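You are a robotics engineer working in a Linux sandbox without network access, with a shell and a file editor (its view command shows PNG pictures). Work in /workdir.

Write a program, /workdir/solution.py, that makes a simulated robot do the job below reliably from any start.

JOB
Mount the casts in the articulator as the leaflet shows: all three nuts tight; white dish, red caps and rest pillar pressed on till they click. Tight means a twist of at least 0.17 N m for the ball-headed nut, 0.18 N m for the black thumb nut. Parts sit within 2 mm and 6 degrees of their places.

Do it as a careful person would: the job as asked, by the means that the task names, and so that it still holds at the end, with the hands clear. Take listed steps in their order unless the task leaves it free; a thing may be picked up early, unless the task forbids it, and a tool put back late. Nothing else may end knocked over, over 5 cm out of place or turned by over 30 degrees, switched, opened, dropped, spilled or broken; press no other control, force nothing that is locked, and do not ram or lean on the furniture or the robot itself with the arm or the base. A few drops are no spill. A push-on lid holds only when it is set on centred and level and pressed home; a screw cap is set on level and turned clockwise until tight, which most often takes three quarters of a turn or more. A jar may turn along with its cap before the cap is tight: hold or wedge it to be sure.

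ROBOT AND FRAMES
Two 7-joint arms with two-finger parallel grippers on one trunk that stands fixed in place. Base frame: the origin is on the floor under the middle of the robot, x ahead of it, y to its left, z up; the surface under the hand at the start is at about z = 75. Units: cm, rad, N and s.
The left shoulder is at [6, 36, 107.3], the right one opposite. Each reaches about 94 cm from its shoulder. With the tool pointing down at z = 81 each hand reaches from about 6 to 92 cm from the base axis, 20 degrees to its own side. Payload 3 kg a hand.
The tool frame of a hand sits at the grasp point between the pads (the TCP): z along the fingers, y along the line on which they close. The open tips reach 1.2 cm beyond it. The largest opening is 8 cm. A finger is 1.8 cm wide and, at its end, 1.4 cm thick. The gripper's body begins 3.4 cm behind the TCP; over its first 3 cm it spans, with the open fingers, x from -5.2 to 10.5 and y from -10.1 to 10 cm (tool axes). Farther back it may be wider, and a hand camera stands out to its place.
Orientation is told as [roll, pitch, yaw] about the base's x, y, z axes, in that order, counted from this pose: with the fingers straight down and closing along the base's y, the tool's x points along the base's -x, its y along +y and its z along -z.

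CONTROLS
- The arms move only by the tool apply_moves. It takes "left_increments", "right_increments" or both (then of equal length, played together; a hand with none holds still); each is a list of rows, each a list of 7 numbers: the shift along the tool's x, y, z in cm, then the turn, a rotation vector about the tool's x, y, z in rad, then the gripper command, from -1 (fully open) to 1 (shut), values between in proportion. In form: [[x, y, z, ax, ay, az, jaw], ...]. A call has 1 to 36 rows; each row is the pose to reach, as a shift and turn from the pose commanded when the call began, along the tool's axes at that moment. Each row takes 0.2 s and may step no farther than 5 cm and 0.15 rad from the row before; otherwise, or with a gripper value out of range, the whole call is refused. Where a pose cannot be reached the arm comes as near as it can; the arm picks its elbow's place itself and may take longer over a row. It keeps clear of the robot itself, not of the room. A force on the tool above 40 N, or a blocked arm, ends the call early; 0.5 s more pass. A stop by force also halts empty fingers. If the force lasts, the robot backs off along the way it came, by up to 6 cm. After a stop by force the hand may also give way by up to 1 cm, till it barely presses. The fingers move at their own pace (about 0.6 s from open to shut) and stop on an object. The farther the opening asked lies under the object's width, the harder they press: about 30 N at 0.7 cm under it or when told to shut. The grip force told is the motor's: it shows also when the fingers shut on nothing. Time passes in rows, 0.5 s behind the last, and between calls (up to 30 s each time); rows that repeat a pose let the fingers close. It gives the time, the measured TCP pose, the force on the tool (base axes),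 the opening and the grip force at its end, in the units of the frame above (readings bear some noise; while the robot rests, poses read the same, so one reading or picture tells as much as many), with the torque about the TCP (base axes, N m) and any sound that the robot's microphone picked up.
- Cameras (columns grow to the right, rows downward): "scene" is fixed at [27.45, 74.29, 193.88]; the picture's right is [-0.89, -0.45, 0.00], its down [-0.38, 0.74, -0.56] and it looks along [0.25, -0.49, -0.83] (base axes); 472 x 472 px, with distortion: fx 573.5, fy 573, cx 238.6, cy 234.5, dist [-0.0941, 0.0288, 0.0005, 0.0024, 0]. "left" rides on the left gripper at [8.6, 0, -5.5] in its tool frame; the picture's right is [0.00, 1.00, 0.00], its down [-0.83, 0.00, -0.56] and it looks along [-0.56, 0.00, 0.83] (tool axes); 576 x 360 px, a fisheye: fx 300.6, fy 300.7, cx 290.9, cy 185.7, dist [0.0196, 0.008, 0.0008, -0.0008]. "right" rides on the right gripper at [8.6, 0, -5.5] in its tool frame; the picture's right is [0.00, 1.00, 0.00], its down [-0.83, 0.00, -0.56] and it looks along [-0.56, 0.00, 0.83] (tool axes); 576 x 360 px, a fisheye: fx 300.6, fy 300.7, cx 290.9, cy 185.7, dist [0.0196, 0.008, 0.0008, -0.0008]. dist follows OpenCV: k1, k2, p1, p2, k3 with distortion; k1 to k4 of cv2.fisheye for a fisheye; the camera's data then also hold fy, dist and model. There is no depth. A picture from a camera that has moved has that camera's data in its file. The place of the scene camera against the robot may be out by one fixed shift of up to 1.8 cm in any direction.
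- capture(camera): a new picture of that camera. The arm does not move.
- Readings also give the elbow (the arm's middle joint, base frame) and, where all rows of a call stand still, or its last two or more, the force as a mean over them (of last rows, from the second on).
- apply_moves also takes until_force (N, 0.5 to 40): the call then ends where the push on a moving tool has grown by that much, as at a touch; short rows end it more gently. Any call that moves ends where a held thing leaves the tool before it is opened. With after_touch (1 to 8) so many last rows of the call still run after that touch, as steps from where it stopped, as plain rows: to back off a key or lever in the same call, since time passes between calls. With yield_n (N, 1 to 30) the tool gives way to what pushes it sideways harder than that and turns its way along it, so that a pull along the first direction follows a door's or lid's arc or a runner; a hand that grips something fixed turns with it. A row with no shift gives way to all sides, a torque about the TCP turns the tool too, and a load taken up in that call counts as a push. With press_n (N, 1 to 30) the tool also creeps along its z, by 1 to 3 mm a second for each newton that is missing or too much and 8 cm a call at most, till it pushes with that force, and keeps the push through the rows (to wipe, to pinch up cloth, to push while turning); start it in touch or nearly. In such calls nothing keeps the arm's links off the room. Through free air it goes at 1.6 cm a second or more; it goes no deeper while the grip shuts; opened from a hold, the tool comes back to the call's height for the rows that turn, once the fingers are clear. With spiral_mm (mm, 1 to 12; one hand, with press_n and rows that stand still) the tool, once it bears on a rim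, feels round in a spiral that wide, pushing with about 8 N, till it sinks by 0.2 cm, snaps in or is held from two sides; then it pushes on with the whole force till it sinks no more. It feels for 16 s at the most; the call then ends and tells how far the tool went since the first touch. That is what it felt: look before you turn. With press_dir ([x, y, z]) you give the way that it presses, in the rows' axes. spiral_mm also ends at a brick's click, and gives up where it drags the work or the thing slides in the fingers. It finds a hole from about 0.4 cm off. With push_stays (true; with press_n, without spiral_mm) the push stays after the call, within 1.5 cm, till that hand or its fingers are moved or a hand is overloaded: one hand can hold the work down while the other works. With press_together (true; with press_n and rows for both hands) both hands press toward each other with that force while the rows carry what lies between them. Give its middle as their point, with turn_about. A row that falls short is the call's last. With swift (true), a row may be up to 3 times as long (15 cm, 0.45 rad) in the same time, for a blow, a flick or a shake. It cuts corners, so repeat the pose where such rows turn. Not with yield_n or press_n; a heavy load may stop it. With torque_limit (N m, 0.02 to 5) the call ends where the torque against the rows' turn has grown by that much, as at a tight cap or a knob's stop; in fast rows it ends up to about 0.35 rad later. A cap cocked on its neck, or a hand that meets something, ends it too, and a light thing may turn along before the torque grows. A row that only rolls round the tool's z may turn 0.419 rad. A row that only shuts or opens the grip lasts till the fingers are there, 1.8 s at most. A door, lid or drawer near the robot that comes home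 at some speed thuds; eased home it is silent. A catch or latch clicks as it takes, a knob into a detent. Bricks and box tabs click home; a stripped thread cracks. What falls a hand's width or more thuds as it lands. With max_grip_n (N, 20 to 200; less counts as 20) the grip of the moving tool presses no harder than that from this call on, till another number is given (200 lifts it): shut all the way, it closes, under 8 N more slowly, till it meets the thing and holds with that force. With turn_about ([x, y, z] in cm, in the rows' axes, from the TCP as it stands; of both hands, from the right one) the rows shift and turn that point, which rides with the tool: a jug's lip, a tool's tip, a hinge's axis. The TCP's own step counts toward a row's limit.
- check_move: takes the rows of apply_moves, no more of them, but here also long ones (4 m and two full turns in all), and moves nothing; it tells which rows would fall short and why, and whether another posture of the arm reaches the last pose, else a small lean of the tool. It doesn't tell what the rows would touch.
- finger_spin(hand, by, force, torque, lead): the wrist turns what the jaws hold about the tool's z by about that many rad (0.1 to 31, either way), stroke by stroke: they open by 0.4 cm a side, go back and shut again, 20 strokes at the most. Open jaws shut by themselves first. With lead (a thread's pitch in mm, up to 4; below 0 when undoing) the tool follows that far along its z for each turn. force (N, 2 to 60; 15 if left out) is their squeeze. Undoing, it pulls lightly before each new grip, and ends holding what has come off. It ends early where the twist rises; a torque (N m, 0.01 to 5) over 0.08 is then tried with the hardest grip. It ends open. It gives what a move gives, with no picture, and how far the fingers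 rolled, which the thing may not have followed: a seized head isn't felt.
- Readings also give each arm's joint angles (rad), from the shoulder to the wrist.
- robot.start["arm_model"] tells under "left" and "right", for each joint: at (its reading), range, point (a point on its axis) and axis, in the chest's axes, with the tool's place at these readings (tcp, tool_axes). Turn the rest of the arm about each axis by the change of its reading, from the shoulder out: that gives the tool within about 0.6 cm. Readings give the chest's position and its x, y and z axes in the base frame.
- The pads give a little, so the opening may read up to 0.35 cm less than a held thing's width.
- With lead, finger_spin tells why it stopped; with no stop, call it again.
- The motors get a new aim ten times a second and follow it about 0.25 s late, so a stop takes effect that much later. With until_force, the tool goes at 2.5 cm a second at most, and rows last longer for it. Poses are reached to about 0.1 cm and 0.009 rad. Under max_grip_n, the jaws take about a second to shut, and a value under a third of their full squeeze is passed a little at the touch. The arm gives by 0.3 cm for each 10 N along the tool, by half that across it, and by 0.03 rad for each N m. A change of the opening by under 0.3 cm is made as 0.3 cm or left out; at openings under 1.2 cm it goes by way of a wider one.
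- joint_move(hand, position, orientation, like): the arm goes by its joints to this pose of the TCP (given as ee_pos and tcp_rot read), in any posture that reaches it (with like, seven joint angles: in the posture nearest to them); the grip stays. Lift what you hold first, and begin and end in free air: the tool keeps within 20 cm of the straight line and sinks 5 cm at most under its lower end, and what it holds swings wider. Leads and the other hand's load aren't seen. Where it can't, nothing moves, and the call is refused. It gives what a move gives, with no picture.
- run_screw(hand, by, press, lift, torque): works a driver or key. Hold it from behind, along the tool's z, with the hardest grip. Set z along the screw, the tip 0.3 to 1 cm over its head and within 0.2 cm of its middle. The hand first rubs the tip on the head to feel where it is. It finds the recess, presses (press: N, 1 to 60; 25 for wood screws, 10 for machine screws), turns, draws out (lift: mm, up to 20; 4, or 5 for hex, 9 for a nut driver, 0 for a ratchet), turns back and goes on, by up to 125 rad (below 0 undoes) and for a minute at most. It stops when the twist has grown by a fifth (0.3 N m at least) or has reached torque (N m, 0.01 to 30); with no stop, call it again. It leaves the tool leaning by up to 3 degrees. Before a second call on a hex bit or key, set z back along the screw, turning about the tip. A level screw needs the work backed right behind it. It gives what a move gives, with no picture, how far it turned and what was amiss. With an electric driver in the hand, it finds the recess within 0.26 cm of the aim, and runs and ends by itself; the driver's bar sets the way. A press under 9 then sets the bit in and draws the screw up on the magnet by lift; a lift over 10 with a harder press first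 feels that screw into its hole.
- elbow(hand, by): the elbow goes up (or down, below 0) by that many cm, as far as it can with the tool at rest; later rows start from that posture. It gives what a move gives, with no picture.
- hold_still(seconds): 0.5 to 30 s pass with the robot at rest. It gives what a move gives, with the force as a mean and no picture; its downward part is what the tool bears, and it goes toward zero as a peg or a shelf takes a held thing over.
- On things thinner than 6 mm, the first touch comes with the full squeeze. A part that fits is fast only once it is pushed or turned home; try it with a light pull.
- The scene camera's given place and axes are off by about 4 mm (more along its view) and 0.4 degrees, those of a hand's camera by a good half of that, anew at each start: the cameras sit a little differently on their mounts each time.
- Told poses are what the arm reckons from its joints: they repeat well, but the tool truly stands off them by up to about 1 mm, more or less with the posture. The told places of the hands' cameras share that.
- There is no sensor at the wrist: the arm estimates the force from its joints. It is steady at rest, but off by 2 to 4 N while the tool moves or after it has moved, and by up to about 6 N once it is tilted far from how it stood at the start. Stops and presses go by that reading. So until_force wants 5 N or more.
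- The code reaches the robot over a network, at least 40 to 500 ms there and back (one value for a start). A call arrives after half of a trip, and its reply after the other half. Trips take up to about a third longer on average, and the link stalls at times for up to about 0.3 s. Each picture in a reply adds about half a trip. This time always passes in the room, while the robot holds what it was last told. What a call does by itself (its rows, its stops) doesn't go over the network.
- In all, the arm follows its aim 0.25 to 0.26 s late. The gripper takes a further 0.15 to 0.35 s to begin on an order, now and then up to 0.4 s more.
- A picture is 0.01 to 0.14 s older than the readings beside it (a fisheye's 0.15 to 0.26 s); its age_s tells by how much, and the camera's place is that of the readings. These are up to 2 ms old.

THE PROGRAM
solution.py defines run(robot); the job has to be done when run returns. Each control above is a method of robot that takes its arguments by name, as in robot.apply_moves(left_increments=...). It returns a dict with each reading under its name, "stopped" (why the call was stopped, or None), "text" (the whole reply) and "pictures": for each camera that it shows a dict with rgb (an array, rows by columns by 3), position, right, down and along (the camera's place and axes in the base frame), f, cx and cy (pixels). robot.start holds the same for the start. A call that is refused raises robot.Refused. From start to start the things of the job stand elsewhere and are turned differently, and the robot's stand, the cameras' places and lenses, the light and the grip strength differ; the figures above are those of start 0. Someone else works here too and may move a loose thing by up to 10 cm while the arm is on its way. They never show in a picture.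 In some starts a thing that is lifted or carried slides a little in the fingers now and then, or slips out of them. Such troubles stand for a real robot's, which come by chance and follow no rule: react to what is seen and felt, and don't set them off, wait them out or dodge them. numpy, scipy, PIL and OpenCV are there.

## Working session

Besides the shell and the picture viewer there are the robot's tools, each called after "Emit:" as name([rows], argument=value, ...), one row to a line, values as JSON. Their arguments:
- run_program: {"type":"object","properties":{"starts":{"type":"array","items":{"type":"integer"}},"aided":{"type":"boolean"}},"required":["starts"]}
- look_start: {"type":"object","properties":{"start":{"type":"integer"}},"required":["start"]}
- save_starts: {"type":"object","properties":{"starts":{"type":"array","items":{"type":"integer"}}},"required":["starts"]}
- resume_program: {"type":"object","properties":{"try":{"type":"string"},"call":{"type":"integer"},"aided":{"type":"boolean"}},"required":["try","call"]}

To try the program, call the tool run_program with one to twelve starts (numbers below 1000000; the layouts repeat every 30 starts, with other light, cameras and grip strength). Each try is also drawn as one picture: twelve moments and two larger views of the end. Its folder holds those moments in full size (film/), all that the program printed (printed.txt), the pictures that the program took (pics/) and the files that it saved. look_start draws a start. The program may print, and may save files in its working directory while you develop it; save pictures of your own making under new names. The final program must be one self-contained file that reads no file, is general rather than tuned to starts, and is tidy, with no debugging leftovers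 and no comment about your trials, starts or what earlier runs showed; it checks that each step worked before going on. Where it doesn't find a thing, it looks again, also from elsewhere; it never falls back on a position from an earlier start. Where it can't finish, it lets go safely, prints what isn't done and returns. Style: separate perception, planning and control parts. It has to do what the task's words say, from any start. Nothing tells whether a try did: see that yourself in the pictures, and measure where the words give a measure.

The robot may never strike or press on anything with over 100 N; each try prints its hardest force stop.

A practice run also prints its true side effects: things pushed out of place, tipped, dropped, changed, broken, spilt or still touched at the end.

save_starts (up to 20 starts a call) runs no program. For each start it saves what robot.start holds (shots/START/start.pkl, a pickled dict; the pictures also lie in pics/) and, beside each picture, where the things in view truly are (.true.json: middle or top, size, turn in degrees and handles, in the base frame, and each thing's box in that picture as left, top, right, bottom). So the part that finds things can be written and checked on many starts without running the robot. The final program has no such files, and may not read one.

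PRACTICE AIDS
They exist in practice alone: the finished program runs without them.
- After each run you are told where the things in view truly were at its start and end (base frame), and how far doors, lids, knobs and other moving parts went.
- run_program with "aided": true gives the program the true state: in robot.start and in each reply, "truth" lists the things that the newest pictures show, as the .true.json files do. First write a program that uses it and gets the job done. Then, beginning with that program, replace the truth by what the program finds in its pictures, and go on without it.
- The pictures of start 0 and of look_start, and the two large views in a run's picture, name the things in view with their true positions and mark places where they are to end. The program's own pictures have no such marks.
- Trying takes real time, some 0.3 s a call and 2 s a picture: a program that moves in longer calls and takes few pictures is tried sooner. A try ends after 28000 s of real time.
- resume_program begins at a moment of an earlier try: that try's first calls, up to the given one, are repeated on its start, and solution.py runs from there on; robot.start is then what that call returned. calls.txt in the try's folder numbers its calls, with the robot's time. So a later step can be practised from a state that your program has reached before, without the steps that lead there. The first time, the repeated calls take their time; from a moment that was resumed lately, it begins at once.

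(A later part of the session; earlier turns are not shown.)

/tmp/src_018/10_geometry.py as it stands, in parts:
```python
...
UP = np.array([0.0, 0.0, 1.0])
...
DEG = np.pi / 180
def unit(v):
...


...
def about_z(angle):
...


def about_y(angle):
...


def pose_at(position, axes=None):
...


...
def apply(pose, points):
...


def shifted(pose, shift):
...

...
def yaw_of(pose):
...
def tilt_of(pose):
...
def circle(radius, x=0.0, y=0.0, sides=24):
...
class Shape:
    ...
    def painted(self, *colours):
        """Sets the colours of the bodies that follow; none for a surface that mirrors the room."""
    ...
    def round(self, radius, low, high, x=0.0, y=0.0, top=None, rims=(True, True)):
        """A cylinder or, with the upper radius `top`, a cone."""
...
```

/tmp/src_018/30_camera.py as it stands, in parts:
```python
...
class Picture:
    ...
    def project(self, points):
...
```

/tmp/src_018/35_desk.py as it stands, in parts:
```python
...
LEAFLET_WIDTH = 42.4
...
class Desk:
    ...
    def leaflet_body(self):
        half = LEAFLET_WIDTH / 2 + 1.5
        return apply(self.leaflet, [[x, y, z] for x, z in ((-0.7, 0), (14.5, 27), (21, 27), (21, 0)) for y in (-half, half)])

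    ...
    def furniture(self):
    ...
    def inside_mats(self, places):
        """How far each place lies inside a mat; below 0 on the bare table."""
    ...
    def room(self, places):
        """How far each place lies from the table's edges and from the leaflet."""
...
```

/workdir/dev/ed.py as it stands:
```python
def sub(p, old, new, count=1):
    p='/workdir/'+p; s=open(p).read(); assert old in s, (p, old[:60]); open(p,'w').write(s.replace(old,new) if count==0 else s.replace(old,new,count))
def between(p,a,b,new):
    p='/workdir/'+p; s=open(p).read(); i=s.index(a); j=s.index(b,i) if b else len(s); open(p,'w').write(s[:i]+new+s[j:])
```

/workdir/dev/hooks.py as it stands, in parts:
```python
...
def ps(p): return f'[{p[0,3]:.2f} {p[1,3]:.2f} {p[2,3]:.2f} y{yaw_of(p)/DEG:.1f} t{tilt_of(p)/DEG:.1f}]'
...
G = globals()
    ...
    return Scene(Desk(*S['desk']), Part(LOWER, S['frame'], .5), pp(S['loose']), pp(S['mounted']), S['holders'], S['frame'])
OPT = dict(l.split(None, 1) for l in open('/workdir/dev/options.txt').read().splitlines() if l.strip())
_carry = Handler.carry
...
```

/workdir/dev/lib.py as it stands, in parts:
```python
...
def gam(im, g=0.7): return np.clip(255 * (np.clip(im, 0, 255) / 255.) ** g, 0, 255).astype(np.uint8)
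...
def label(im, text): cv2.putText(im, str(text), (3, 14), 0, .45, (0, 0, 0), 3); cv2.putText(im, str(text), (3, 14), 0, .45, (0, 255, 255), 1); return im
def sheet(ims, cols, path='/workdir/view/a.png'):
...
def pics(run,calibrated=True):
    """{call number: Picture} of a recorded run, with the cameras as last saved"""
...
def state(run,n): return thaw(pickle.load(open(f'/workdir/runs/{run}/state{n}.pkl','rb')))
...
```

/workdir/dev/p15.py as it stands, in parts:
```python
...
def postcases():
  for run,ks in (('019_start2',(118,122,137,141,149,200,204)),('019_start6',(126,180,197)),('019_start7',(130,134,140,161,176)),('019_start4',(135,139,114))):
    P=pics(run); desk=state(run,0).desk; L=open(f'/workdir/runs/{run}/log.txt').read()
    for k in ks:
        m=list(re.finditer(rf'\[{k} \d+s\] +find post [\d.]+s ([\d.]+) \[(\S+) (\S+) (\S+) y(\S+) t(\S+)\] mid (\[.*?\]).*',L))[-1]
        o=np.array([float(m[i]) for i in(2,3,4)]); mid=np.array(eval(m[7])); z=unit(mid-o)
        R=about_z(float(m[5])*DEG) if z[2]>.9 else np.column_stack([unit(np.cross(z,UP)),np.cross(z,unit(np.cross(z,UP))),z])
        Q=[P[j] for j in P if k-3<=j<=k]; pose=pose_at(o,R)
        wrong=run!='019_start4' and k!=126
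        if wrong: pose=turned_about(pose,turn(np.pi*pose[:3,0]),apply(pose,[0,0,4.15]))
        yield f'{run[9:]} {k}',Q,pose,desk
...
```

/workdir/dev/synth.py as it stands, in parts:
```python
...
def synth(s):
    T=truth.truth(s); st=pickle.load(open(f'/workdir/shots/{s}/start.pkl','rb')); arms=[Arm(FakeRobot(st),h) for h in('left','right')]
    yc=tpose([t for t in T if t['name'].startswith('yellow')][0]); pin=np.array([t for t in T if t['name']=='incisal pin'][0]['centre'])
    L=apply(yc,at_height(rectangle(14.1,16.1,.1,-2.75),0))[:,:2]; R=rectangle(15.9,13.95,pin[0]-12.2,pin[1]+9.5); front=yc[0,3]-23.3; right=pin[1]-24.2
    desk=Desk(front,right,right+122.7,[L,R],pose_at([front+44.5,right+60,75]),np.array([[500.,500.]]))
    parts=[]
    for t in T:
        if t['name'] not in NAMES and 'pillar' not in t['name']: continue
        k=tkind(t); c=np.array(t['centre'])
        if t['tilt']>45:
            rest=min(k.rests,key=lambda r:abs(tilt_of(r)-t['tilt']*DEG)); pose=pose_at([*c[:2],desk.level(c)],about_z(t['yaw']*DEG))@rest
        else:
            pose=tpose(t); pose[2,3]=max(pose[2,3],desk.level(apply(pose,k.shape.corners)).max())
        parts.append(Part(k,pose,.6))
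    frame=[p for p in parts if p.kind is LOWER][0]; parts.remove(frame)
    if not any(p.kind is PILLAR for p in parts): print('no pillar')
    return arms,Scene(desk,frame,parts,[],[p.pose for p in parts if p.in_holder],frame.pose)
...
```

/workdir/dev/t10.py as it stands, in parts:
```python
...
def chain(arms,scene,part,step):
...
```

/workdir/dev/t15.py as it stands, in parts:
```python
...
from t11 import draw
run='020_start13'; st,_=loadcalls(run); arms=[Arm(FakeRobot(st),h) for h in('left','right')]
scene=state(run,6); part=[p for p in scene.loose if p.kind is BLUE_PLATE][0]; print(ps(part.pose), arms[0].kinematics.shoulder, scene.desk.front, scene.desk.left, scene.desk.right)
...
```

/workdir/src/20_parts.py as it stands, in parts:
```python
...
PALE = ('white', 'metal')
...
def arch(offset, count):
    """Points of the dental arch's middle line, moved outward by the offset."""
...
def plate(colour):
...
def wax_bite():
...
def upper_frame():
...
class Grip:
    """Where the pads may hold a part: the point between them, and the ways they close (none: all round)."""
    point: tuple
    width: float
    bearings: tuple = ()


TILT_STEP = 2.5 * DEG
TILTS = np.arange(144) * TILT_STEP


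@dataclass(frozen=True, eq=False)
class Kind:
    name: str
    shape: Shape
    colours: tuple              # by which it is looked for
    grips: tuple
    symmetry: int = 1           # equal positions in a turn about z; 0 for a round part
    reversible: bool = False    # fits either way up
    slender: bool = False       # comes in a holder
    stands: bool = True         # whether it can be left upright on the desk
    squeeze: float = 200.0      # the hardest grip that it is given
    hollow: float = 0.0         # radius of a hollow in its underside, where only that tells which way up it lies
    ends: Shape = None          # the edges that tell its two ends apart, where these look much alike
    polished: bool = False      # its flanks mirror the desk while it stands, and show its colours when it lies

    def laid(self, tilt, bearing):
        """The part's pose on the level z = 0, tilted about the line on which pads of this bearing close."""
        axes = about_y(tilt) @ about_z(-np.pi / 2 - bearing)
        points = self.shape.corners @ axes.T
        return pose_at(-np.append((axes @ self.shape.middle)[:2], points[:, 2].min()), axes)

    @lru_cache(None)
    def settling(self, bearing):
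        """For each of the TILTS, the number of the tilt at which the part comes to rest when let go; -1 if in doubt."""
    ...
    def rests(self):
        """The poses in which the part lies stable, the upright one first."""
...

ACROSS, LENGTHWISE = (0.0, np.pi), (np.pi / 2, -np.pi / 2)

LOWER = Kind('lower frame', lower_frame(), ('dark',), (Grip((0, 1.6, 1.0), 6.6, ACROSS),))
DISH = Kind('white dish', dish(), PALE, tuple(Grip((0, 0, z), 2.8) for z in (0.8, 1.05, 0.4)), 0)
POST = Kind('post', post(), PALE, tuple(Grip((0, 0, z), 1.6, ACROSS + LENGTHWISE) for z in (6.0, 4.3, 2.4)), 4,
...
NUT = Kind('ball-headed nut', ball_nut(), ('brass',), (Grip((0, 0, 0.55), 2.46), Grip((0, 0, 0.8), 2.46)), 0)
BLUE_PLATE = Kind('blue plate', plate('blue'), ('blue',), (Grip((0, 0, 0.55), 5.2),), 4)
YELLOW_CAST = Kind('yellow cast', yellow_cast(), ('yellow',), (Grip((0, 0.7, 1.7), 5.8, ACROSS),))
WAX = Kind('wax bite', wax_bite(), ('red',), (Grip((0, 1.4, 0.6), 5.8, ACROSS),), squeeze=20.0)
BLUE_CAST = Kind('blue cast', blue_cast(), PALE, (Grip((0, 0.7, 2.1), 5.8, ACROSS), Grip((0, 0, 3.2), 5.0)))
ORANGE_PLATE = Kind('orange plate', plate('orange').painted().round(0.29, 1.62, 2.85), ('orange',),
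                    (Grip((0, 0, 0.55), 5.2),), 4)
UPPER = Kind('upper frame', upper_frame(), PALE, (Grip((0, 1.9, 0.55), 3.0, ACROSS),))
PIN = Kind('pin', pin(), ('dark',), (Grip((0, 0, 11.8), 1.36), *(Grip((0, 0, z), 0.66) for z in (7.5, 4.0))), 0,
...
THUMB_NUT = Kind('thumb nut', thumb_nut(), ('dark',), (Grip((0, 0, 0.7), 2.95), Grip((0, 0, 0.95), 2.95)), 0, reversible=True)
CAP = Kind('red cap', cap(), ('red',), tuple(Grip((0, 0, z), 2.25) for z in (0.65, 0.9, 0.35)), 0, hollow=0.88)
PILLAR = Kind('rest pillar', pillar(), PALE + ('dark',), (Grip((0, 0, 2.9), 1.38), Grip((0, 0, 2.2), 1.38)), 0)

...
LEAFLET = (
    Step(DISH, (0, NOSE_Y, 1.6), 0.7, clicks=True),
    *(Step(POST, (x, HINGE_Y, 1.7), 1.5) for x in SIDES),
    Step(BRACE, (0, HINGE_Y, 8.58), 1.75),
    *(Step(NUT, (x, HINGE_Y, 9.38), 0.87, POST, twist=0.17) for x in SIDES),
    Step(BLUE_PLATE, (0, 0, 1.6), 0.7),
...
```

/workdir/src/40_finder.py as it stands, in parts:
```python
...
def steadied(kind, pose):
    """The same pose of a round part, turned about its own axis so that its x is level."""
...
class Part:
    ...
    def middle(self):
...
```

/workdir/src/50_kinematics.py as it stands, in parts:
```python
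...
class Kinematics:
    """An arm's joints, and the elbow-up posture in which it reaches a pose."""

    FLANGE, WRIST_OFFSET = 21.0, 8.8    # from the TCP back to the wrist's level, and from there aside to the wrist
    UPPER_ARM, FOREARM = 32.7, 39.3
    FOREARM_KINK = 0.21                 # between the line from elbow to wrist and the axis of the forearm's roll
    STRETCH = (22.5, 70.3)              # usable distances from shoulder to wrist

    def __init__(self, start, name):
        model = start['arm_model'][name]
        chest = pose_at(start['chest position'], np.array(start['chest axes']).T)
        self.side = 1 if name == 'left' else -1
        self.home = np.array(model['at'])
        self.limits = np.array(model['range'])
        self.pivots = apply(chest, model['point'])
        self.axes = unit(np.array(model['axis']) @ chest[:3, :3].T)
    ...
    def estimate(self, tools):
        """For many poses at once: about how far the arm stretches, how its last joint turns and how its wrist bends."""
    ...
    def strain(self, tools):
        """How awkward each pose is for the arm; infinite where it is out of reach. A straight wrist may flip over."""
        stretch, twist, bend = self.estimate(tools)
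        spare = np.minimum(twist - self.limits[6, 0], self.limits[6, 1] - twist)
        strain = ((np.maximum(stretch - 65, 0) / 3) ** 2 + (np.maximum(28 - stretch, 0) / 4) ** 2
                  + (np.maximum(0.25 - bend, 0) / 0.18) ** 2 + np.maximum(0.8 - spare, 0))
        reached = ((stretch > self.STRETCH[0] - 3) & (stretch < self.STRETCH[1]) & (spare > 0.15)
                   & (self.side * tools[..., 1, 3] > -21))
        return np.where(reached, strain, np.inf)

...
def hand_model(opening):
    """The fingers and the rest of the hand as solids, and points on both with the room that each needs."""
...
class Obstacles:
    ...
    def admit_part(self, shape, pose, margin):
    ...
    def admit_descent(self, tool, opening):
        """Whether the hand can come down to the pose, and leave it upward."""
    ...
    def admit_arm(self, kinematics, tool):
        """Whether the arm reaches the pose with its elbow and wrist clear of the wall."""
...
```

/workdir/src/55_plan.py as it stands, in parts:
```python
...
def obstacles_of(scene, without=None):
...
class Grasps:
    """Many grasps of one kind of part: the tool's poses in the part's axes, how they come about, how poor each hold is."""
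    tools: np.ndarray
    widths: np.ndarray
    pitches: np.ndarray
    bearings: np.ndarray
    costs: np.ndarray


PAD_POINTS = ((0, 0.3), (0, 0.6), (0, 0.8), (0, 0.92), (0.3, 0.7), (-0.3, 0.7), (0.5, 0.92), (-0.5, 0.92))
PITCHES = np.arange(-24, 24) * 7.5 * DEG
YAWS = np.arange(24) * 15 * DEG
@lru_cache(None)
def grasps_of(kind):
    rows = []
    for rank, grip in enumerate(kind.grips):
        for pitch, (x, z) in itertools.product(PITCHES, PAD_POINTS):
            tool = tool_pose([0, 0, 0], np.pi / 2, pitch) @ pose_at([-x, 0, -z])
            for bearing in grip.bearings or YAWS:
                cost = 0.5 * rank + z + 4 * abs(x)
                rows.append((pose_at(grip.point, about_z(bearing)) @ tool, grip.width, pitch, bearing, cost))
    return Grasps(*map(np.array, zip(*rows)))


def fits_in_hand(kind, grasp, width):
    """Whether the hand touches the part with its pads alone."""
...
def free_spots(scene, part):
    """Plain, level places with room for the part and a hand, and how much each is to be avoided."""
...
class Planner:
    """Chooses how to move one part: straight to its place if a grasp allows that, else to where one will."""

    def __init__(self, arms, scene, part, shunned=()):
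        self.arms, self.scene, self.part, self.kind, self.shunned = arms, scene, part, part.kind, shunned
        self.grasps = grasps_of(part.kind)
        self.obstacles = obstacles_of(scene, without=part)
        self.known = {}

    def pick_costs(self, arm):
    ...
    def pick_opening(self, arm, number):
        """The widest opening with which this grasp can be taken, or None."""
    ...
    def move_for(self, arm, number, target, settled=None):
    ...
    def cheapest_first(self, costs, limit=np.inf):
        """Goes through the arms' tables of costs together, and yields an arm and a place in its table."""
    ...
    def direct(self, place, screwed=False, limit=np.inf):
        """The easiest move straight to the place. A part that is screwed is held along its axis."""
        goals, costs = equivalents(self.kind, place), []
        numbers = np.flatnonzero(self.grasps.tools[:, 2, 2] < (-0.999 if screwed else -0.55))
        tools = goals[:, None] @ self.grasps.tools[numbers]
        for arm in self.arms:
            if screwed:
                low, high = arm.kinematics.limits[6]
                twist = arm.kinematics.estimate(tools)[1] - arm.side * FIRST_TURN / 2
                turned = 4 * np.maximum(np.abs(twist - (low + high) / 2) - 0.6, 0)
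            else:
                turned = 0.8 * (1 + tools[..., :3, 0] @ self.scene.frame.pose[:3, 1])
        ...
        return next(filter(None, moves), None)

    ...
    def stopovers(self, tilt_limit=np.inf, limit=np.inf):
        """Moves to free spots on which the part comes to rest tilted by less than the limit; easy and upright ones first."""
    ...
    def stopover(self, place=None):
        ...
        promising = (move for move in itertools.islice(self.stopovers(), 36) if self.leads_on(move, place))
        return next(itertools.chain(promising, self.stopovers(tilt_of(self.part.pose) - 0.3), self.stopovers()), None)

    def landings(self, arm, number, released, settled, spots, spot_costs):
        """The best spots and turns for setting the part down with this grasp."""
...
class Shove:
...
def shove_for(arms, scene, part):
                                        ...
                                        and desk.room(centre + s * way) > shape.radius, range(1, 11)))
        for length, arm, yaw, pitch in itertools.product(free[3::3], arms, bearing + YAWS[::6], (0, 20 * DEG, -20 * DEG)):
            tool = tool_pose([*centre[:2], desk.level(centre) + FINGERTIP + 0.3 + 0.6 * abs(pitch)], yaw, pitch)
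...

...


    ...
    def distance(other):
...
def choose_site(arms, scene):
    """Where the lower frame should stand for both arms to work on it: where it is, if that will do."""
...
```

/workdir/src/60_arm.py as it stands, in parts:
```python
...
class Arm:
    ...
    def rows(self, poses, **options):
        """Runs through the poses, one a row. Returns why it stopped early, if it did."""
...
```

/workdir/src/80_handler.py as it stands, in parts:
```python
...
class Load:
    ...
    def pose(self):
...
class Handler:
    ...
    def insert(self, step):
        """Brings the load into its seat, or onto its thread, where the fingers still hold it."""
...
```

```bash
cd /workdir/dev; cat > /tmp/e1.py <<'E'
import sys; sys.path.insert(0,'/workdir/dev')
from ed import *
sub('src/50_kinematics.py',"""    STRETCH = (22.5, 70.3)              # usable distances from shoulder to wrist
""","""    STRETCH = (22.5, 70.3)              # handy distances from shoulder to wrist
    FULL_STRETCH = 71.3
""")
sub('src/50_kinematics.py',"""        strain = ((np.maximum(stretch - 65, 0) / 3) ** 2 + (np.maximum(28 - stretch, 0) / 4) ** 2
                  + (np.maximum(0.25 - bend, 0) / 0.18) ** 2 + np.maximum(0.8 - spare, 0))
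        reached = ((stretch > self.STRETCH[0] - 3) & (stretch < self.STRETCH[1]) & (spare > 0.15)""",
"""        strain = ((np.maximum(stretch - 65, 0) / 3) ** 2 + 8 * np.maximum(stretch - self.STRETCH[1], 0)
                  + (np.maximum(28 - stretch, 0) / 4) ** 2 + (np.maximum(0.25 - bend, 0) / 0.18) ** 2 + np.maximum(0.8 - spare, 0))
        reached = ((stretch > self.STRETCH[0] - 3) & (stretch < self.FULL_STRETCH) & (spare > 0.15)""")
E
python3 /tmp/e1.py
cat > t20.py <<'E'
from synth import *
import t10
REC={6:'019_start6',7:'019_start7',8:'020_start8',13:'020_start13',9:'020_start9'}
for s,kind in((3,BLUE_PLATE),(13,BLUE_PLATE),(21,BLUE_PLATE),(26,ORANGE_PLATE),(8,NUT),(20,NUT),(6,WAX),(7,WAX)):
    arms,scene=synth(s); part=max([p for p in scene.loose if p.kind is kind],key=lambda p:p.middle[0])
    if s in REC: scene.desk=state(REC[s],0).desk
    order=[st.kind for st in LEAFLET]; scene.loose=[p for p in scene.loose if order.index(p.kind)>=order.index(kind)]
    pl=Planner(arms,scene,part); G=pl.grasps; arm=arms[int(part.middle[1]<0)]
    tools=part.pose@G.tools; stretch=arm.kinematics.estimate(tools)[0]; c=pl.pick_costs(arm)
    ok=[k for k in np.argsort(c)[:np.isfinite(c).sum()][:600] if pl.pick_opening(arm,k)]
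    print(s,kind.name,ps(part.pose),'leaflet',ps(scene.desk.leaflet),np.isfinite(c).sum(),len(ok))
    for k in ok[:2] or np.argsort(c)[:3]:
        t=tools[k]; w=G.widths[k]; fing,rest,pts,room=hand_model(round(w+.7,1)); d=scene.desk.furniture.distance(apply(t,pts))-room
        print('   ',round(c[k],1), round(G.pitches[k]/DEG), round(G.bearings[k]/DEG), t[:3,3].round(2), round(stretch[k],1), pl.obstacles.admit_descent(t,w+.7), pl.obstacles.admit_arm(arm.kinematics,t), fits_in_hand(part.kind,G.tools[k],w), pl.pick_opening(arm,k),round(d.min(),2),pts[d.argmin()])
E
python3 t20.py | grep -v 'no pillar'; sed -n 137,155p ../src/35_desk.py
```

```text
3 blue plate [89.90 38.70 75.00 y-175.0 t0.0] leaflet [84.30 5.30 75.00 y0.0 t0.0] 39 0
    5.3 -30 90 [89.87 38.7  76.6 ] 67.9 False True True None -0.14 [  2.3 -10.1  -3.5]
    5.4 -30 75 [89.87 38.7  76.6 ] 68.1 False True True None -0.03 [ 0.9  -4.45  1.22]
    5.5 30 270 [89.87 38.7  76.6 ] 67.9 False True True None -0.14 [-2.3 10.1 -3.5]
13 blue plate [94.00 39.40 75.00 y-89.0 t0.0] leaflet [89.40 5.30 75.00 y-5.0 t0.0] 5 0
    10.8 45 180 [93.7  39.39 76.55] 70.3 False True True None -0.07 [-0.9  -4.45  1.22]
    11.1 45 195 [93.71 39.32 76.55] 70.4 False True True None -0.07 [-0.9  -4.45  1.22]
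    13.8 38 180 [93.84 39.4  76.58] 70.9 False True True None -0.06 [-0.9  -4.45  1.22]
21 blue plate [88.60 28.60 75.00 y73.0 t0.0] leaflet [87.60 -10.60 75.00 y0.0 t0.0] 58 9
    7.5 -15 195 [88.84 28.59 76.57] 70.4 True True True 7.0 0.03 [ 0.9  -4.45  1.22]
    7.7 15 15 [88.84 28.59 76.57] 70.4 True True True 7.0 0.03 [-0.9  -4.45  1.22]
26 orange plate [81.60 34.40 75.00 y63.0 t0.0] leaflet [77.50 7.30 75.00 y0.0 t0.0] 423 0
    0.9 -7 210 [81.5  34.39 76.34] 65.0 False True True None -4.08 [ -2.3 -10.1  -3.5]
    0.9 -7 195 [81.5  34.42 76.34] 65.1 False True True None -1.88 [-1.1  -6.15 -2.3 ]
    0.9 7 45 [81.5  34.37 76.34] 65.2 False True True None -5.12 [ 2.3 10.1 -3.5]
8 ball-headed nut [93.90 -37.10 75.00 y100.0 t0.0] leaflet [88.80 -1.30 75.00 y6.0 t0.0] 18 2
    10.6 45 330 [ 93.62 -37.    76.8 ] 70.3 True True True 4.26 0.18 [-0.9  -3.1   1.22]
    15.6 38 330 [ 93.75 -37.04  76.83] 71.0 True True True 4.26 0.19 [-0.9  -3.1   1.22]
20 ball-headed nut [92.60 -36.80 75.00 y92.0 t0.0] leaflet [89.20 -2.20 75.00 y0.0 t0.0] 65 1
    10.8 30 345 [ 92.57 -36.79  76.85] 70.6 True True True 4.26 0.22 [-0.9  -3.1   1.22]
6 wax bite [90.60 38.80 75.00 y-173.0 t0.0] leaflet [93.30 5.30 75.00 y-2.0 t0.0] 0 0
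    inf -180 0 [90.77 37.41 75.3 ] 92.7 False False True None -28.15 [  7.   0. -28.]
    inf -180 180 [90.77 37.41 75.3 ] 92.7 False False True None -28.15 [  7.   0. -28.]
    inf -180 0 [90.77 37.41 75.  ] 92.8 False False True None -28.45 [  7.   0. -28.]
7 wax bite [92.00 42.00 75.00 y-51.0 t0.0] leaflet [94.50 4.40 75.00 y-1.0 t0.0] 2 0
    11.2 52 180 [92.76 42.61 76.56] 70.3 False True True None -0.4 [-5.2 -1.8 -4.3]
    14.0 45 180 [92.86 42.69 76.6 ] 70.8 False True True None -0.02 [-0.9  -4.75  1.22]
    inf 172 0 [92.93 42.75 74.87] 97.2 False False True None -29.26 [-7.00000000e+00  8.57252759e-16 -2.80000000e+01]
        return None
    front = find_front_edge(view, mats)
    top, seen = view.share(('table', 'mat', 'yellow'))
    rows = (view.x > front + 2) & (view.x < front + 30)
    profile = top[rows].sum(0) / np.maximum(seen[rows].sum(0), 10)
    middle = np.searchsorted(view.y, np.vstack(mats)[:, 1].mean())
    right, left = view.y[middle - last_step_down(profile[middle::-1])], view.y[middle + last_step_down(profile[middle:])]

    best, half = (-np.inf,), LEAFLET_WIDTH / 2
    for yaw in np.arange(-16, 17, 1.0) * DEG:
        def stencil(*boxes):
            return view.stencil([box @ about_z(yaw)[:2, :2].T for box in boxes])
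        border = stencil(rectangle(0.6, half, -0.8), rectangle(1, 1, 0.5, half + 2), rectangle(1, 1, 0.5, -half - 2))
        score = view.mean_under(1 - top, seen, stencil(rectangle(0.8, half, 0.8))) + view.mean_under(top, seen, border)
        score[(view.x < front + 20) | (view.x > front + 65)] = 0
        row, column = np.unravel_index(score.argmax(), score.shape)
        best = max(best, (score.max(), yaw, row, column))
    rough = view.place(*np.nonzero(PlanView(pictures, MAT_Z + 0.4).share(('edge',))[0] > 0.3))
    return Desk(front, right, left, mats, pose_at([*view.place(*best[2:]), TABLE_Z], about_z(best[1])), rough)
```

```bash
cd /workdir/dev; cat > /tmp/e2.py <<'E'
import sys; sys.path.insert(0,'/workdir/dev')
from ed import *
sub('src/20_parts.py',"""    bearings: tuple = ()

""","""    bearings: tuple = ()
    makeshift: bool = False     # good only to fetch the part from an awkward spot


def wall_grips():
    \"\"\"Grips on the wax bite's wall. One pad stands inside the arch, where it bears with its edges.\"\"\"
    inside, grips = arch(-0.683, 200), []
    for outer, inner in zip(*(arch(offset, 13)[4:9] for offset in (0.683, -0.683))):
        way = unit(inner - outer)
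        along, aside = (inside - outer) @ way, (inside - outer) @ [-way[1], way[0]]
        width, bearing = along[(np.abs(aside) < 0.9) & (along < 2.6)].max(), np.arctan2(way[1], way[0])
        grips.append(Grip((*(outer + way * width / 2), 0.75), width, (bearing, bearing + np.pi), makeshift=True))
    return grips

""")
sub('src/20_parts.py',"""BLUE_PLATE = Kind('blue plate', plate('blue'), ('blue',), (Grip((0, 0, 0.55), 5.2),), 4)""",
"""BLUE_PLATE = Kind('blue plate', plate('blue'), ('blue',), PLATE_GRIPS, 4)""")
sub('src/20_parts.py',"""ORANGE_PLATE = Kind('orange plate', plate('orange').painted().round(0.29, 1.62, 2.85), ('orange',),
                    (Grip((0, 0, 0.55), 5.2),), 4)""","""ORANGE_PLATE = Kind('orange plate', plate('orange').painted().round(0.29, 1.62, 2.85), ('orange',), PLATE_GRIPS, 4)""")
sub('src/20_parts.py',"""(np.pi / 2, -np.pi / 2)

""","""(np.pi / 2, -np.pi / 2)
PLATE_GRIPS = (Grip((0, 0, 0.55), 5.2), Grip((0, 0, 0.72), 5.2))

""")
sub('src/20_parts.py',"""WAX = Kind('wax bite', wax_bite(), ('red',), (Grip((0, 1.4, 0.6), 5.8, ACROSS),), squeeze=20.0)""",
"""WAX = Kind('wax bite', wax_bite(), ('red',), (*(Grip((0, 1.4, z), 5.8, ACROSS) for z in (0.6, 0.78)), *wall_grips()), squeeze=20.0)""")
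sub('src/20_parts.py',"""UPPER = Kind('upper frame', upper_frame(), PALE, (Grip((0, 1.9, 0.55), 3.0, ACROSS),))""",
"""UPPER = Kind('upper frame', upper_frame(), PALE, (*(Grip((0, 1.9, z), 3.0, ACROSS) for z in (0.55, 0.72)),
                                                  *(Grip((x, 5.58, 0.65), 2.63, LENGTHWISE, makeshift=True) for x in (-2.9, 2.9))))""")
sub('src/55_plan.py',"""    costs: np.ndarray

""","""    costs: np.ndarray
    makeshift: np.ndarray

""")
sub('src/55_plan.py',"""                cost = 0.5 * rank + z + 4 * abs(x)
                rows.append((pose_at(grip.point, about_z(bearing)) @ tool, grip.width, pitch, bearing, cost))""",
"""                cost = (5.0 if grip.makeshift else 0.5 * rank) + z + 4 * abs(x)
                rows.append((pose_at(grip.point, about_z(bearing)) @ tool, grip.width, pitch, bearing, cost, grip.makeshift))""")
sub('src/55_plan.py',"""        numbers = np.flatnonzero(self.grasps.tools[:, 2, 2] < (-0.999 if screwed else -0.55))""",
"""        numbers = np.flatnonzero((self.grasps.tools[:, 2, 2] < (-0.999 if screwed else -0.55)) & ~self.grasps.makeshift)""")
E
python3 /tmp/e2.py; python3 -c "
from lib import *
for g in WAX.grips: print(np.round(g.point,2),round(g.width,2),np.round(np.array(g.bearings)/DEG))
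print(UPPER.shape.centroid, WAX.shape.centroid)"; python3 t20.py | grep -v 'no pillar'
```

```text
[0.  1.4 0.6] 5.8 [  0. 180.]
[0.   1.4  0.78] 5.8 [  0. 180.]
[-1.36 -0.85  0.75] 1.65 [ 34. 214.]
[-0.65 -1.25  0.75] 2.11 [ 58. 238.]
[-0.   -1.55  0.75] 1.9 [ 90. 270.]
[ 0.65 -1.25  0.75] 2.11 [122. 302.]
[ 1.36 -0.85  0.75] 1.65 [146. 326.]
[4.81439362e-17 1.68381246e+00 5.52514705e-01] [-2.83455041e-16  8.31792104e-02  5.50000000e-01]
3 blue plate [89.90 38.70 75.00 y-175.0 t0.0] leaflet [84.30 5.30 75.00 y0.0 t0.0] 142 12
    5.9 -30 75 [89.87 38.7  76.77] 68.0 True True True 7.0 0.14 [ 0.9  -4.45  1.22]
    6.4 -30 60 [89.88 38.71 76.77] 68.7 True True True 7.0 0.14 [ 0.9  -4.45  1.22]
13 blue plate [94.00 39.40 75.00 y-89.0 t0.0] leaflet [89.40 5.30 75.00 y-5.0 t0.0] 14 4
    11.2 45 195 [93.71 39.32 76.72] 70.4 True True True 7.0 0.1 [-0.9  -4.45  1.22]
    11.2 45 180 [93.7  39.39 76.72] 70.2 True True True 7.0 0.1 [-0.9  -4.45  1.22]
21 blue plate [88.60 28.60 75.00 y73.0 t0.0] leaflet [87.60 -10.60 75.00 y0.0 t0.0] 209 58
    4.5 -15 195 [88.36 28.61 76.61] 69.9 True True True 7.0 0.07 [ 0.9  -4.45  1.22]
    4.6 -15 180 [88.37 28.67 76.61] 70.0 True True True 7.0 0.07 [ 0.9  -4.45  1.22]
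26 orange plate [81.60 34.40 75.00 y63.0 t0.0] leaflet [77.50 7.30 75.00 y0.0 t0.0] 1196 2
    1.8 -15 165 [81.42 34.56 76.61] 63.9 True True True 6.4 0.07 [ 0.9  -4.45  1.22]
    2.4 -15 120 [81.59 34.64 76.61] 67.4 True True True 7.0 0.07 [ 0.9  -4.45  1.22]
8 ball-headed nut [93.90 -37.10 75.00 y100.0 t0.0] leaflet [88.80 -1.30 75.00 y6.0 t0.0] 18 2
    10.6 45 330 [ 93.62 -37.    76.8 ] 70.3 True True True 4.26 0.18 [-0.9  -3.1   1.22]
    15.6 38 330 [ 93.75 -37.04  76.83] 71.0 True True True 4.26 0.19 [-0.9  -3.1   1.22]
20 ball-headed nut [92.60 -36.80 75.00 y92.0 t0.0] leaflet [89.20 -2.20 75.00 y0.0 t0.0] 65 1
    10.8 30 345 [ 92.57 -36.79  76.85] 70.6 True True True 4.26 0.22 [-0.9  -3.1   1.22]
6 wax bite [90.60 38.80 75.00 y-173.0 t0.0] leaflet [93.30 5.30 75.00 y-2.0 t0.0] 48 2
    9.3 22 270 [90.06 40.3  76.6 ] 69.6 True True True 3.702765988169502 0.0 [-0.9  -2.8   1.22]
    11.7 38 270 [90.25 40.32 76.78] 67.4 True True True 3.702765988169502 0.14 [-0.9  -2.8   1.22]
7 wax bite [92.00 42.00 75.00 y-51.0 t0.0] leaflet [94.50 4.40 75.00 y-1.0 t0.0] 22 3
    12.5 38 146 [92.03 40.39 76.78] 69.1 True True True 3.4472585114243293 0.14 [-0.9  -2.65  1.22]
    12.6 30 146 [92.17 40.4  76.8 ] 70.2 True True True 3.4472585114243293 0.17 [-0.9  -2.65  1.22]
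```

```bash
cd /workdir/dev; cat > t21.py <<'E'
from lib import *
ims=[]
for run in('020_start13','020_start8','019_start6','020_start14','019_start4','020_start9'):
    P=pics(run); d=state(run,0).desk; h=LEAFLET_WIDTH/2
    for side in(1,-1):
        c=apply(d.leaflet,[2,side*h,3])
        def score(p):
            uv=p.project(c); return np.linalg.norm(c-p.eye)+1000*(not(60<uv[0]<516 and 60<uv[1]<300 and (c-p.eye)@p.told[:3,2]>0))
        p=min(P.values(),key=score); im=np.ascontiguousarray(gam(p.rgb)[...,::-1]); im=cv2.resize(im,None,fx=2,fy=2)
        for a,b in(([0,side*h,0],[0,side*(h-8),0]),([0,side*h,0],[14.5+.7,side*h,27]),([0,side*h,0],[21,side*h,0])):
            for uv in p.project(apply(d.leaflet,np.linspace(a,b,25))): cv2.circle(im,tuple(int(v) for v in uv*2),1,(0,0,255),-1)
        uv=(p.project(c)*2).astype(int); im=cv2.getRectSubPix(im,(300,300),tuple(map(float,uv))); ims.append(label(np.ascontiguousarray(im[::-1,::-1]),f'{run} {side} {np.linalg.norm(c-p.eye):.0f}'))
sheet(ims,4)
E
python3 t21.py
```

```text
(no output)
```

View /workdir/view/a.png

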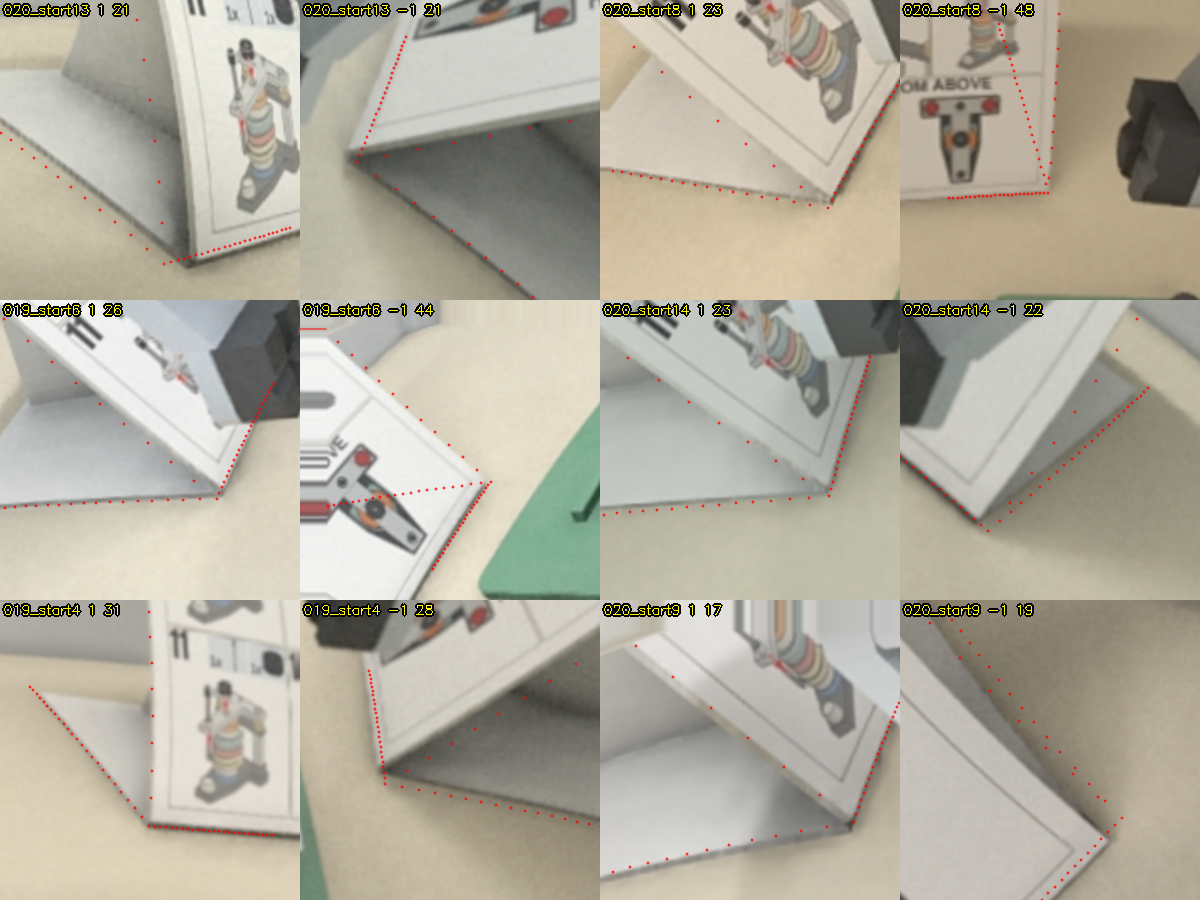

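```bash
cd /workdir/dev; python3 - <<'E'
from ed import *
sub('src/35_desk.py',"half = LEAFLET_WIDTH / 2 + 1.5","half = LEAFLET_WIDTH / 2 + 0.7")
E
cat > t22.py <<'E'
"""far parts at random places and turns: which can't be fetched?"""
from synth import *
import t10
seed=int(sys.argv[1]); rng=np.random.default_rng(seed); N=int(sys.argv[2])
kinds=[BLUE_PLATE,WAX,WAX,BLUE_CAST,ORANGE_PLATE,UPPER,NUT,THUMB_NUT,DISH,CAP,PILLAR,PILLAR]
for n in range(N):
    s=int(rng.choice([0,2,3,4,6,7,8,9,13,14,15,18,19,20,21,25,27,29])); arms,scene=synth(s); kind=kinds[n%len(kinds)]; side=1 if kind in kinds[:5] else -1
    scene.site=choose_site(arms,scene); scene.frame.pose=scene.site; step=[st for st in LEAFLET if st.kind is kind][0]
    scene.loose=[p for p in scene.loose if p.kind is not kind and p.middle[0]<80]; obs=obstacles_of(scene)
    while True:
        r,a=rng.uniform(79,88),rng.uniform(-.15,.18); c=np.array([6+r*np.cos(a),side*(36+r*np.sin(a))])
        pose=pose_at([*c,75],about_z(rng.uniform(0,6.3)))@kind.rests[1 if kind is PILLAR else 0]
        if obs.admit_part(kind.shape,shifted(pose,.1*UP),0.0) and scene.desk.room(apply(pose,kind.shape.corners)).min()>3 : break
    part=Part(kind,steadied(kind,pose),.6); scene.loose.append(part); room=scene.desk.room(c); mat=-scene.desk.inside_mats(c)
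    print(s,kind.name,c.round(1),f'r{r:.1f} y{yaw_of(pose)/DEG:.0f} room{room:.1f} mat{mat:.1f}',t10.chain(arms,scene,part,step),flush=True)
E
sed -i "s/    if not any(p.kind is PILLAR for p in parts): print('no pillar')//" synth.py
export OMP_NUM_THREADS=1 OPENBLAS_NUM_THREADS=1; (python3 t22.py 1 72 > /tmp/a.txt 2>&1 &  python3 t22.py 2 72 > /tmp/b.txt 2>&1; wait); grep -h 'NO\|shove\|clear\|Err' /tmp/a.txt /tmp/b.txt | sort -k2,3 | cut -c1-170
```

```text
6 red cap [ 89.7 -47.3] r84.4 y174 room4.9 mat14.9 NONE 6s
13 rest pillar [ 91.7 -24.8] r86.4 y-56 room7.2 mat10.5 NONE 3s
18 rest pillar [ 89.1 -39.7] r83.2 y136 room13.1 mat9.1 NONE 3s
19 rest pillar [ 87.2 -36.4] r81.2 y38 room12.5 mat6.5 NONE 4s
19 rest pillar [ 90.7 -29.5] r84.9 y-160 room5.3 mat10.0 NONE 3s
2 rest pillar [ 87.1 -44.8] r81.6 y1 room9.9 mat10.9 shove r [-3. -3.] lean 20 | r 45/-38 z3.2 t0@60,-27 | r 0/0 z3.2 4s
2 rest pillar [ 90.4 -48.2] r85.2 y-3 room6.5 mat14.2 NONE 3s
20 rest pillar [ 86.3 -43.5] r80.6 y-25 room18.7 mat5.3 NONE 5s
3 rest pillar [ 92.7 -41.1] r86.8 y-158 room13.6 mat16.5 NONE 3s
4 rest pillar [ 91.9 -48. ] r86.8 y80 room6.4 mat13.4 NONE 4s
9 rest pillar [ 88.  -38.4] r82.1 y-19 room9.7 mat11.8 shove r [-2.  4.] lean 20 | r -15/-15 z2.0 t90@71,-24 | r 45/-38 z3.2 t0@71,-22 | r 0/0 z3.2 4s
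14 upper frame [ 90.8 -48. ] r85.6 y-50 room11.7 mat9.6 NONE 1s
18 upper frame [ 91.2 -38.8] r85.2 y-75 room14.0 mat11.2 NONE 1s
20 upper frame [ 91.9 -40.5] r86.0 y-119 room15.8 mat10.9 NONE 1s
20 upper frame [ 93.3 -45.3] r87.7 y-164 room16.9 mat12.3 NONE 1s
7 upper frame [ 93.8 -30.4] r88.0 y-144 room14.5 mat7.6 NONE 0s
15 wax bite [93.1 27.3] r87.6 y94 room8.7 mat11.8 NONE 1s
4 wax bite [92.3 51.3] r87.7 y-1 room17.0 mat5.9 NONE 1s
```

```bash
cd /workdir/dev; cat > /tmp/e3.py <<'E'
import sys; sys.path.insert(0,'/workdir/dev')
from ed import *
sub('src/20_parts.py',"""    makeshift: bool = False     # good only to fetch the part from an awkward spot
""","""    rise: float = 0.0       # of the line on which they close
""")
sub('src/20_parts.py',"[4:9]","[2:11]")
sub('src/20_parts.py',"(bearing, bearing + np.pi), makeshift=True))\n    return grips","(bearing, bearing + np.pi)))\n    return tuple(grips)")
sub('src/20_parts.py',"""    symmetry: int = 1 ""","""    symmetry: int = 1 """)
sub('src/20_parts.py',"""    polished: bool = False      # its flanks mirror the desk while it stands, and show its colours when it lies
""","""    polished: bool = False      # its flanks mirror the desk while it stands, and show its colours when it lies
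    makeshift: tuple = ()       # further grips, good only to fetch it from an awkward spot
""")
sub('src/20_parts.py',"""(*(Grip((0, 1.4, z), 5.8, ACROSS) for z in (0.6, 0.78)), *wall_grips()), squeeze=20.0)""",
"""tuple(Grip((0, 1.4, z), 5.8, ACROSS) for z in (0.6, 0.78)),
           squeeze=20.0, makeshift=wall_grips())""")
sub('src/20_parts.py',"""(*(Grip((0, 1.9, z), 3.0, ACROSS) for z in (0.55, 0.72)),
                                                  *(Grip((x, 5.58, 0.65), 2.63, LENGTHWISE, makeshift=True) for x in (-2.9, 2.9))))""",
"""tuple(Grip((0, 1.9, z), 3.0, ACROSS) for z in (0.55, 0.72)),
             makeshift=(*(Grip((0, y, 0.72), 3.0, ACROSS) for y in (-1.5, -4.5)),
                        *(Grip((x, 5.58, 0.72), 2.63, LENGTHWISE) for x in (-2.9, 2.9, -4.6, 4.6))))""")
sub('src/20_parts.py',"""(Grip((0, 0, 2.9), 1.38), Grip((0, 0, 2.2), 1.38)), 0)""",
"""(Grip((0, 0, 2.9), 1.38), Grip((0, 0, 2.2), 1.38)), 0,
              makeshift=tuple(Grip((0, 0, 1.94), 3.88, (0.0,), rise) for rise in LENGTHWISE))""")
sub('src/55_plan.py',"""    costs: np.ndarray
    makeshift: np.ndarray
""","""    costs: np.ndarray
""")
sub('src/55_plan.py',"""def grasps_of(kind):
    rows = []
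    for rank, grip in enumerate(kind.grips):""","""def grasps_of(grips):
    rows = []
    for rank, grip in enumerate(grips):""")
sub('src/55_plan.py',"""                cost = (5.0 if grip.makeshift else 0.5 * rank) + z + 4 * abs(x)
                rows.append((pose_at(grip.point, about_z(bearing)) @ tool, grip.width, pitch, bearing, cost, grip.makeshift))""",
"""                axes, cost = about_z(bearing) @ about_y(grip.rise), 0.5 * rank + z + 4 * abs(x)
                rows.append((pose_at(grip.point, axes) @ tool, grip.width, pitch, bearing, cost))""")
sub('src/55_plan.py',"""np.flatnonzero((self.grasps.tools[:, 2, 2] < (-0.999 if screwed else -0.55)) & ~self.grasps.makeshift)""",
"""np.flatnonzero(self.grasps.tools[:, 2, 2] < (-0.999 if screwed else -0.55))""")
sub('src/55_plan.py',"""    def __init__(self, arms, scene, part, shunned=()):""","""    def __init__(self, arms, scene, part, shunned=(), grips=None):""")
sub('src/55_plan.py',"grasps_of(part.kind)","grasps_of(grips or part.kind.grips)")
sub('src/55_plan.py',"""        return next(itertools.chain(promising, self.stopovers(tilt_of(self.part.pose) - 0.3), self.stopovers()), None)
""","""        return next(itertools.chain(promising, self.stopovers(tilt_of(self.part.pose) - 0.3), self.stopovers(), self.tows()), None)

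    def tows(self):
        \"\"\"Moves to free spots by a makeshift grip, which leave the part lying as it does.\"\"\"
        planner = Planner(self.arms, self.scene, self.part, self.shunned, self.kind.makeshift)
        lowest = apply(self.part.pose, self.kind.shape.corners)[:, 2].min()
        lying, spots = shifted(self.part.pose, -np.append(self.part.middle[:2], lowest)), free_spots(self.scene, self.part)
        for arm, number in planner.cheapest_first([planner.pick_costs(arm) for arm in self.arms]):
            if planner.pick_opening(arm, number):
                yield from filter(None, (planner.move_for(arm, number, spot @ lying, spot @ lying)
                                         for spot in planner.landings(arm, number, lying, lying, *spots)))
""")
sub('src/55_plan.py',"bearing + YAWS[::6], (0, 20 * DEG, -20 * DEG)):","bearing + YAWS[::6], np.radians([0, 20, -20, 40, -40])):")
E
python3 /tmp/e3.py; grep -n 'grasps_of' ../src/*.py *.py | cut -c1-120
export OMP_NUM_THREADS=1 OPENBLAS_NUM_THREADS=1; (python3 t22.py 1 72 > /tmp/a.txt 2>&1 &  python3 t22.py 2 72 > /tmp/b.txt 2>&1; wait); grep -h 'NO\|shove\|clear\|Err\|pillar' /tmp/a.txt /tmp/b.txt | sort -k2,3 | cut -c1-170
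```

```text
../src/55_plan.py:35:def grasps_of(grips):
../src/55_plan.py:115:        self.grasps = grasps_of(grips or part.kind.grips)
6 red cap [ 89.7 -47.3] r84.4 y174 room4.9 mat14.9 NONE 6s
0 rest pillar [ 92.9 -32. ] r87.0 y-82 room16.1 mat6.7 r 38/37 z2.0 t90@72,-32 | r 45/-38 z3.2 t0@72,-29 | r 0/0 z3.2 1s
13 rest pillar [ 91.7 -24.8] r86.4 y-56 room7.2 mat10.5 NONE 3s
14 rest pillar [ 93.3 -41.6] r87.5 y121 room18.1 mat12.1 r 45/-38 z3.2 t0@69,-20 | r 0/0 z3.2 1s
15 rest pillar [ 84.6 -49.3] r79.7 y105 room15.4 mat4.4 r 0/-0 z2.6 t90@55,-22 | r 45/-38 z3.2 t0@56,-21 | r 0/0 z3.2 1s
18 rest pillar [ 89.1 -39.7] r83.2 y136 room13.1 mat9.1 r 30/30 z1.9 t90@65,-20 | r 45/-38 z3.2 t0@65,-18 | r 0/0 z3.2 1s
19 rest pillar [ 87.2 -36.4] r81.2 y38 room12.5 mat6.5 r -15/-15 z1.9 t90@67,-37 | r 45/-38 z3.2 t0@68,-35 | r 0/0 z3.2 1s
19 rest pillar [ 89.6 -44.8] r84.1 y-67 room17.9 mat8.9 r -30/-23 z2.2 t90@54,-28 | r 45/-38 z3.2 t0@53,-26 | r 0/0 z3.2 1s
19 rest pillar [ 90.7 -29.5] r84.9 y-160 room5.3 mat10.0 r -23/-23 z1.9 t90@57,18 | l 45/-38 z3.2 t0@59,16 | l 0/0 z3.2 1s
2 rest pillar [ 85.2 -25.1] r79.9 y163 room7.6 mat9.0 r -30/52 z2.2 t0@61,-27 | r 0/0 z3.2 1s
2 rest pillar [ 87.1 -44.8] r81.6 y1 room9.9 mat10.9 shove r [-3. -3.] lean 40 | r 45/-38 z3.2 t0@60,-27 | r 0/0 z3.2 5s
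2 rest pillar [ 90.4 -48.2] r85.2 y-3 room6.5 mat14.2 NONE 4s
20 rest pillar [ 86.3 -43.5] r80.6 y-25 room18.7 mat5.3 r 8/8 z1.9 t90@66,-33 | r 45/-38 z2.5 t0@63,-32 | r 0/0 z3.2 1s
20 rest pillar [ 87.5 -36.9] r81.6 y-128 room13.5 mat6.5 r -15/-15 z2.0 t90@62,-35 | r 45/-38 z3.2 t0@63,-30 | r 0/0 z3.2 1s
20 rest pillar [ 90.4 -42.7] r84.6 y98 room18.7 mat9.4 r -23/-23 z2.8 t90@64,-28 | r 45/-38 z3.2 t0@64,-30 | r 0/0 z3.2 1s
25 rest pillar [ 86.6 -24. ] r81.5 y143 room8.3 mat5.5 r -15/-15 z2.7 t90@65,-22 | r 45/-38 z3.2 t0@65,-26 | r 0/0 z3.2 1s
25 rest pillar [ 87.5 -47.8] r82.3 y28 room6.7 mat13.0 r -30/52 z2.9 t0@65,-26 | r 0/0 z3.2 1s
27 rest pillar [ 86.7 -36.1] r80.7 y151 room13.3 mat5.5 r -8/-8 z2.3 t90@79,-30 | r 45/-38 z3.2 t0@78,-22 | r 0/0 z3.2 1s
29 rest pillar [ 92.6 -34.2] r86.6 y-98 room8.3 mat6.4 r 38/37 z2.0 t90@63,-27 | r 45/-38 z3.2 t0@62,-25 | r 0/0 z3.2 1s
3 rest pillar [ 85.4 -31.7] r79.5 y27 room15.2 mat9.2 r 8/8 z3.0 t90@50,-14 | r 45/-38 z3.2 t0@49,-12 | l 0/0 z3.2 1s
3 rest pillar [ 92.7 -41.1] r86.8 y-158 room13.6 mat16.5 NONE 4s
4 rest pillar [ 88.2 -48.1] r83.1 y-149 room6.3 mat13.5 r 45/38 z2.6 t90@61,-18 | r 45/-38 z3.2 t0@62,-20 | r 0/0 z3.2 1s
4 rest pillar [ 91.9 -48. ] r86.8 y80 room6.4 mat13.4 NONE 4s
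9 rest pillar [ 85.  -49.9] r80.2 y-89 room14.8 mat8.8 r -15/-15 z2.7 t90@71,-23 | r 45/-38 z3.2 t0@71,-21 | r 0/0 z3.2 1s
9 rest pillar [ 88.  -38.4] r82.1 y-19 room9.7 mat11.8 r -15/-15 z1.9 t90@73,-23 | r 45/-38 z3.2 t0@72,-21 | r 0/0 z3.2 1s
14 upper frame [ 90.8 -48. ] r85.6 y-50 room11.7 mat9.6 NONE 1s
20 upper frame [ 93.3 -45.3] r87.7 y-164 room16.9 mat12.3 NONE 1s
7 upper frame [ 93.8 -30.4] r88.0 y-144 room14.5 mat7.6 NONE 0s
4 wax bite [92.3 51.3] r87.7 y-1 room17.0 mat5.9 NONE 1s
```

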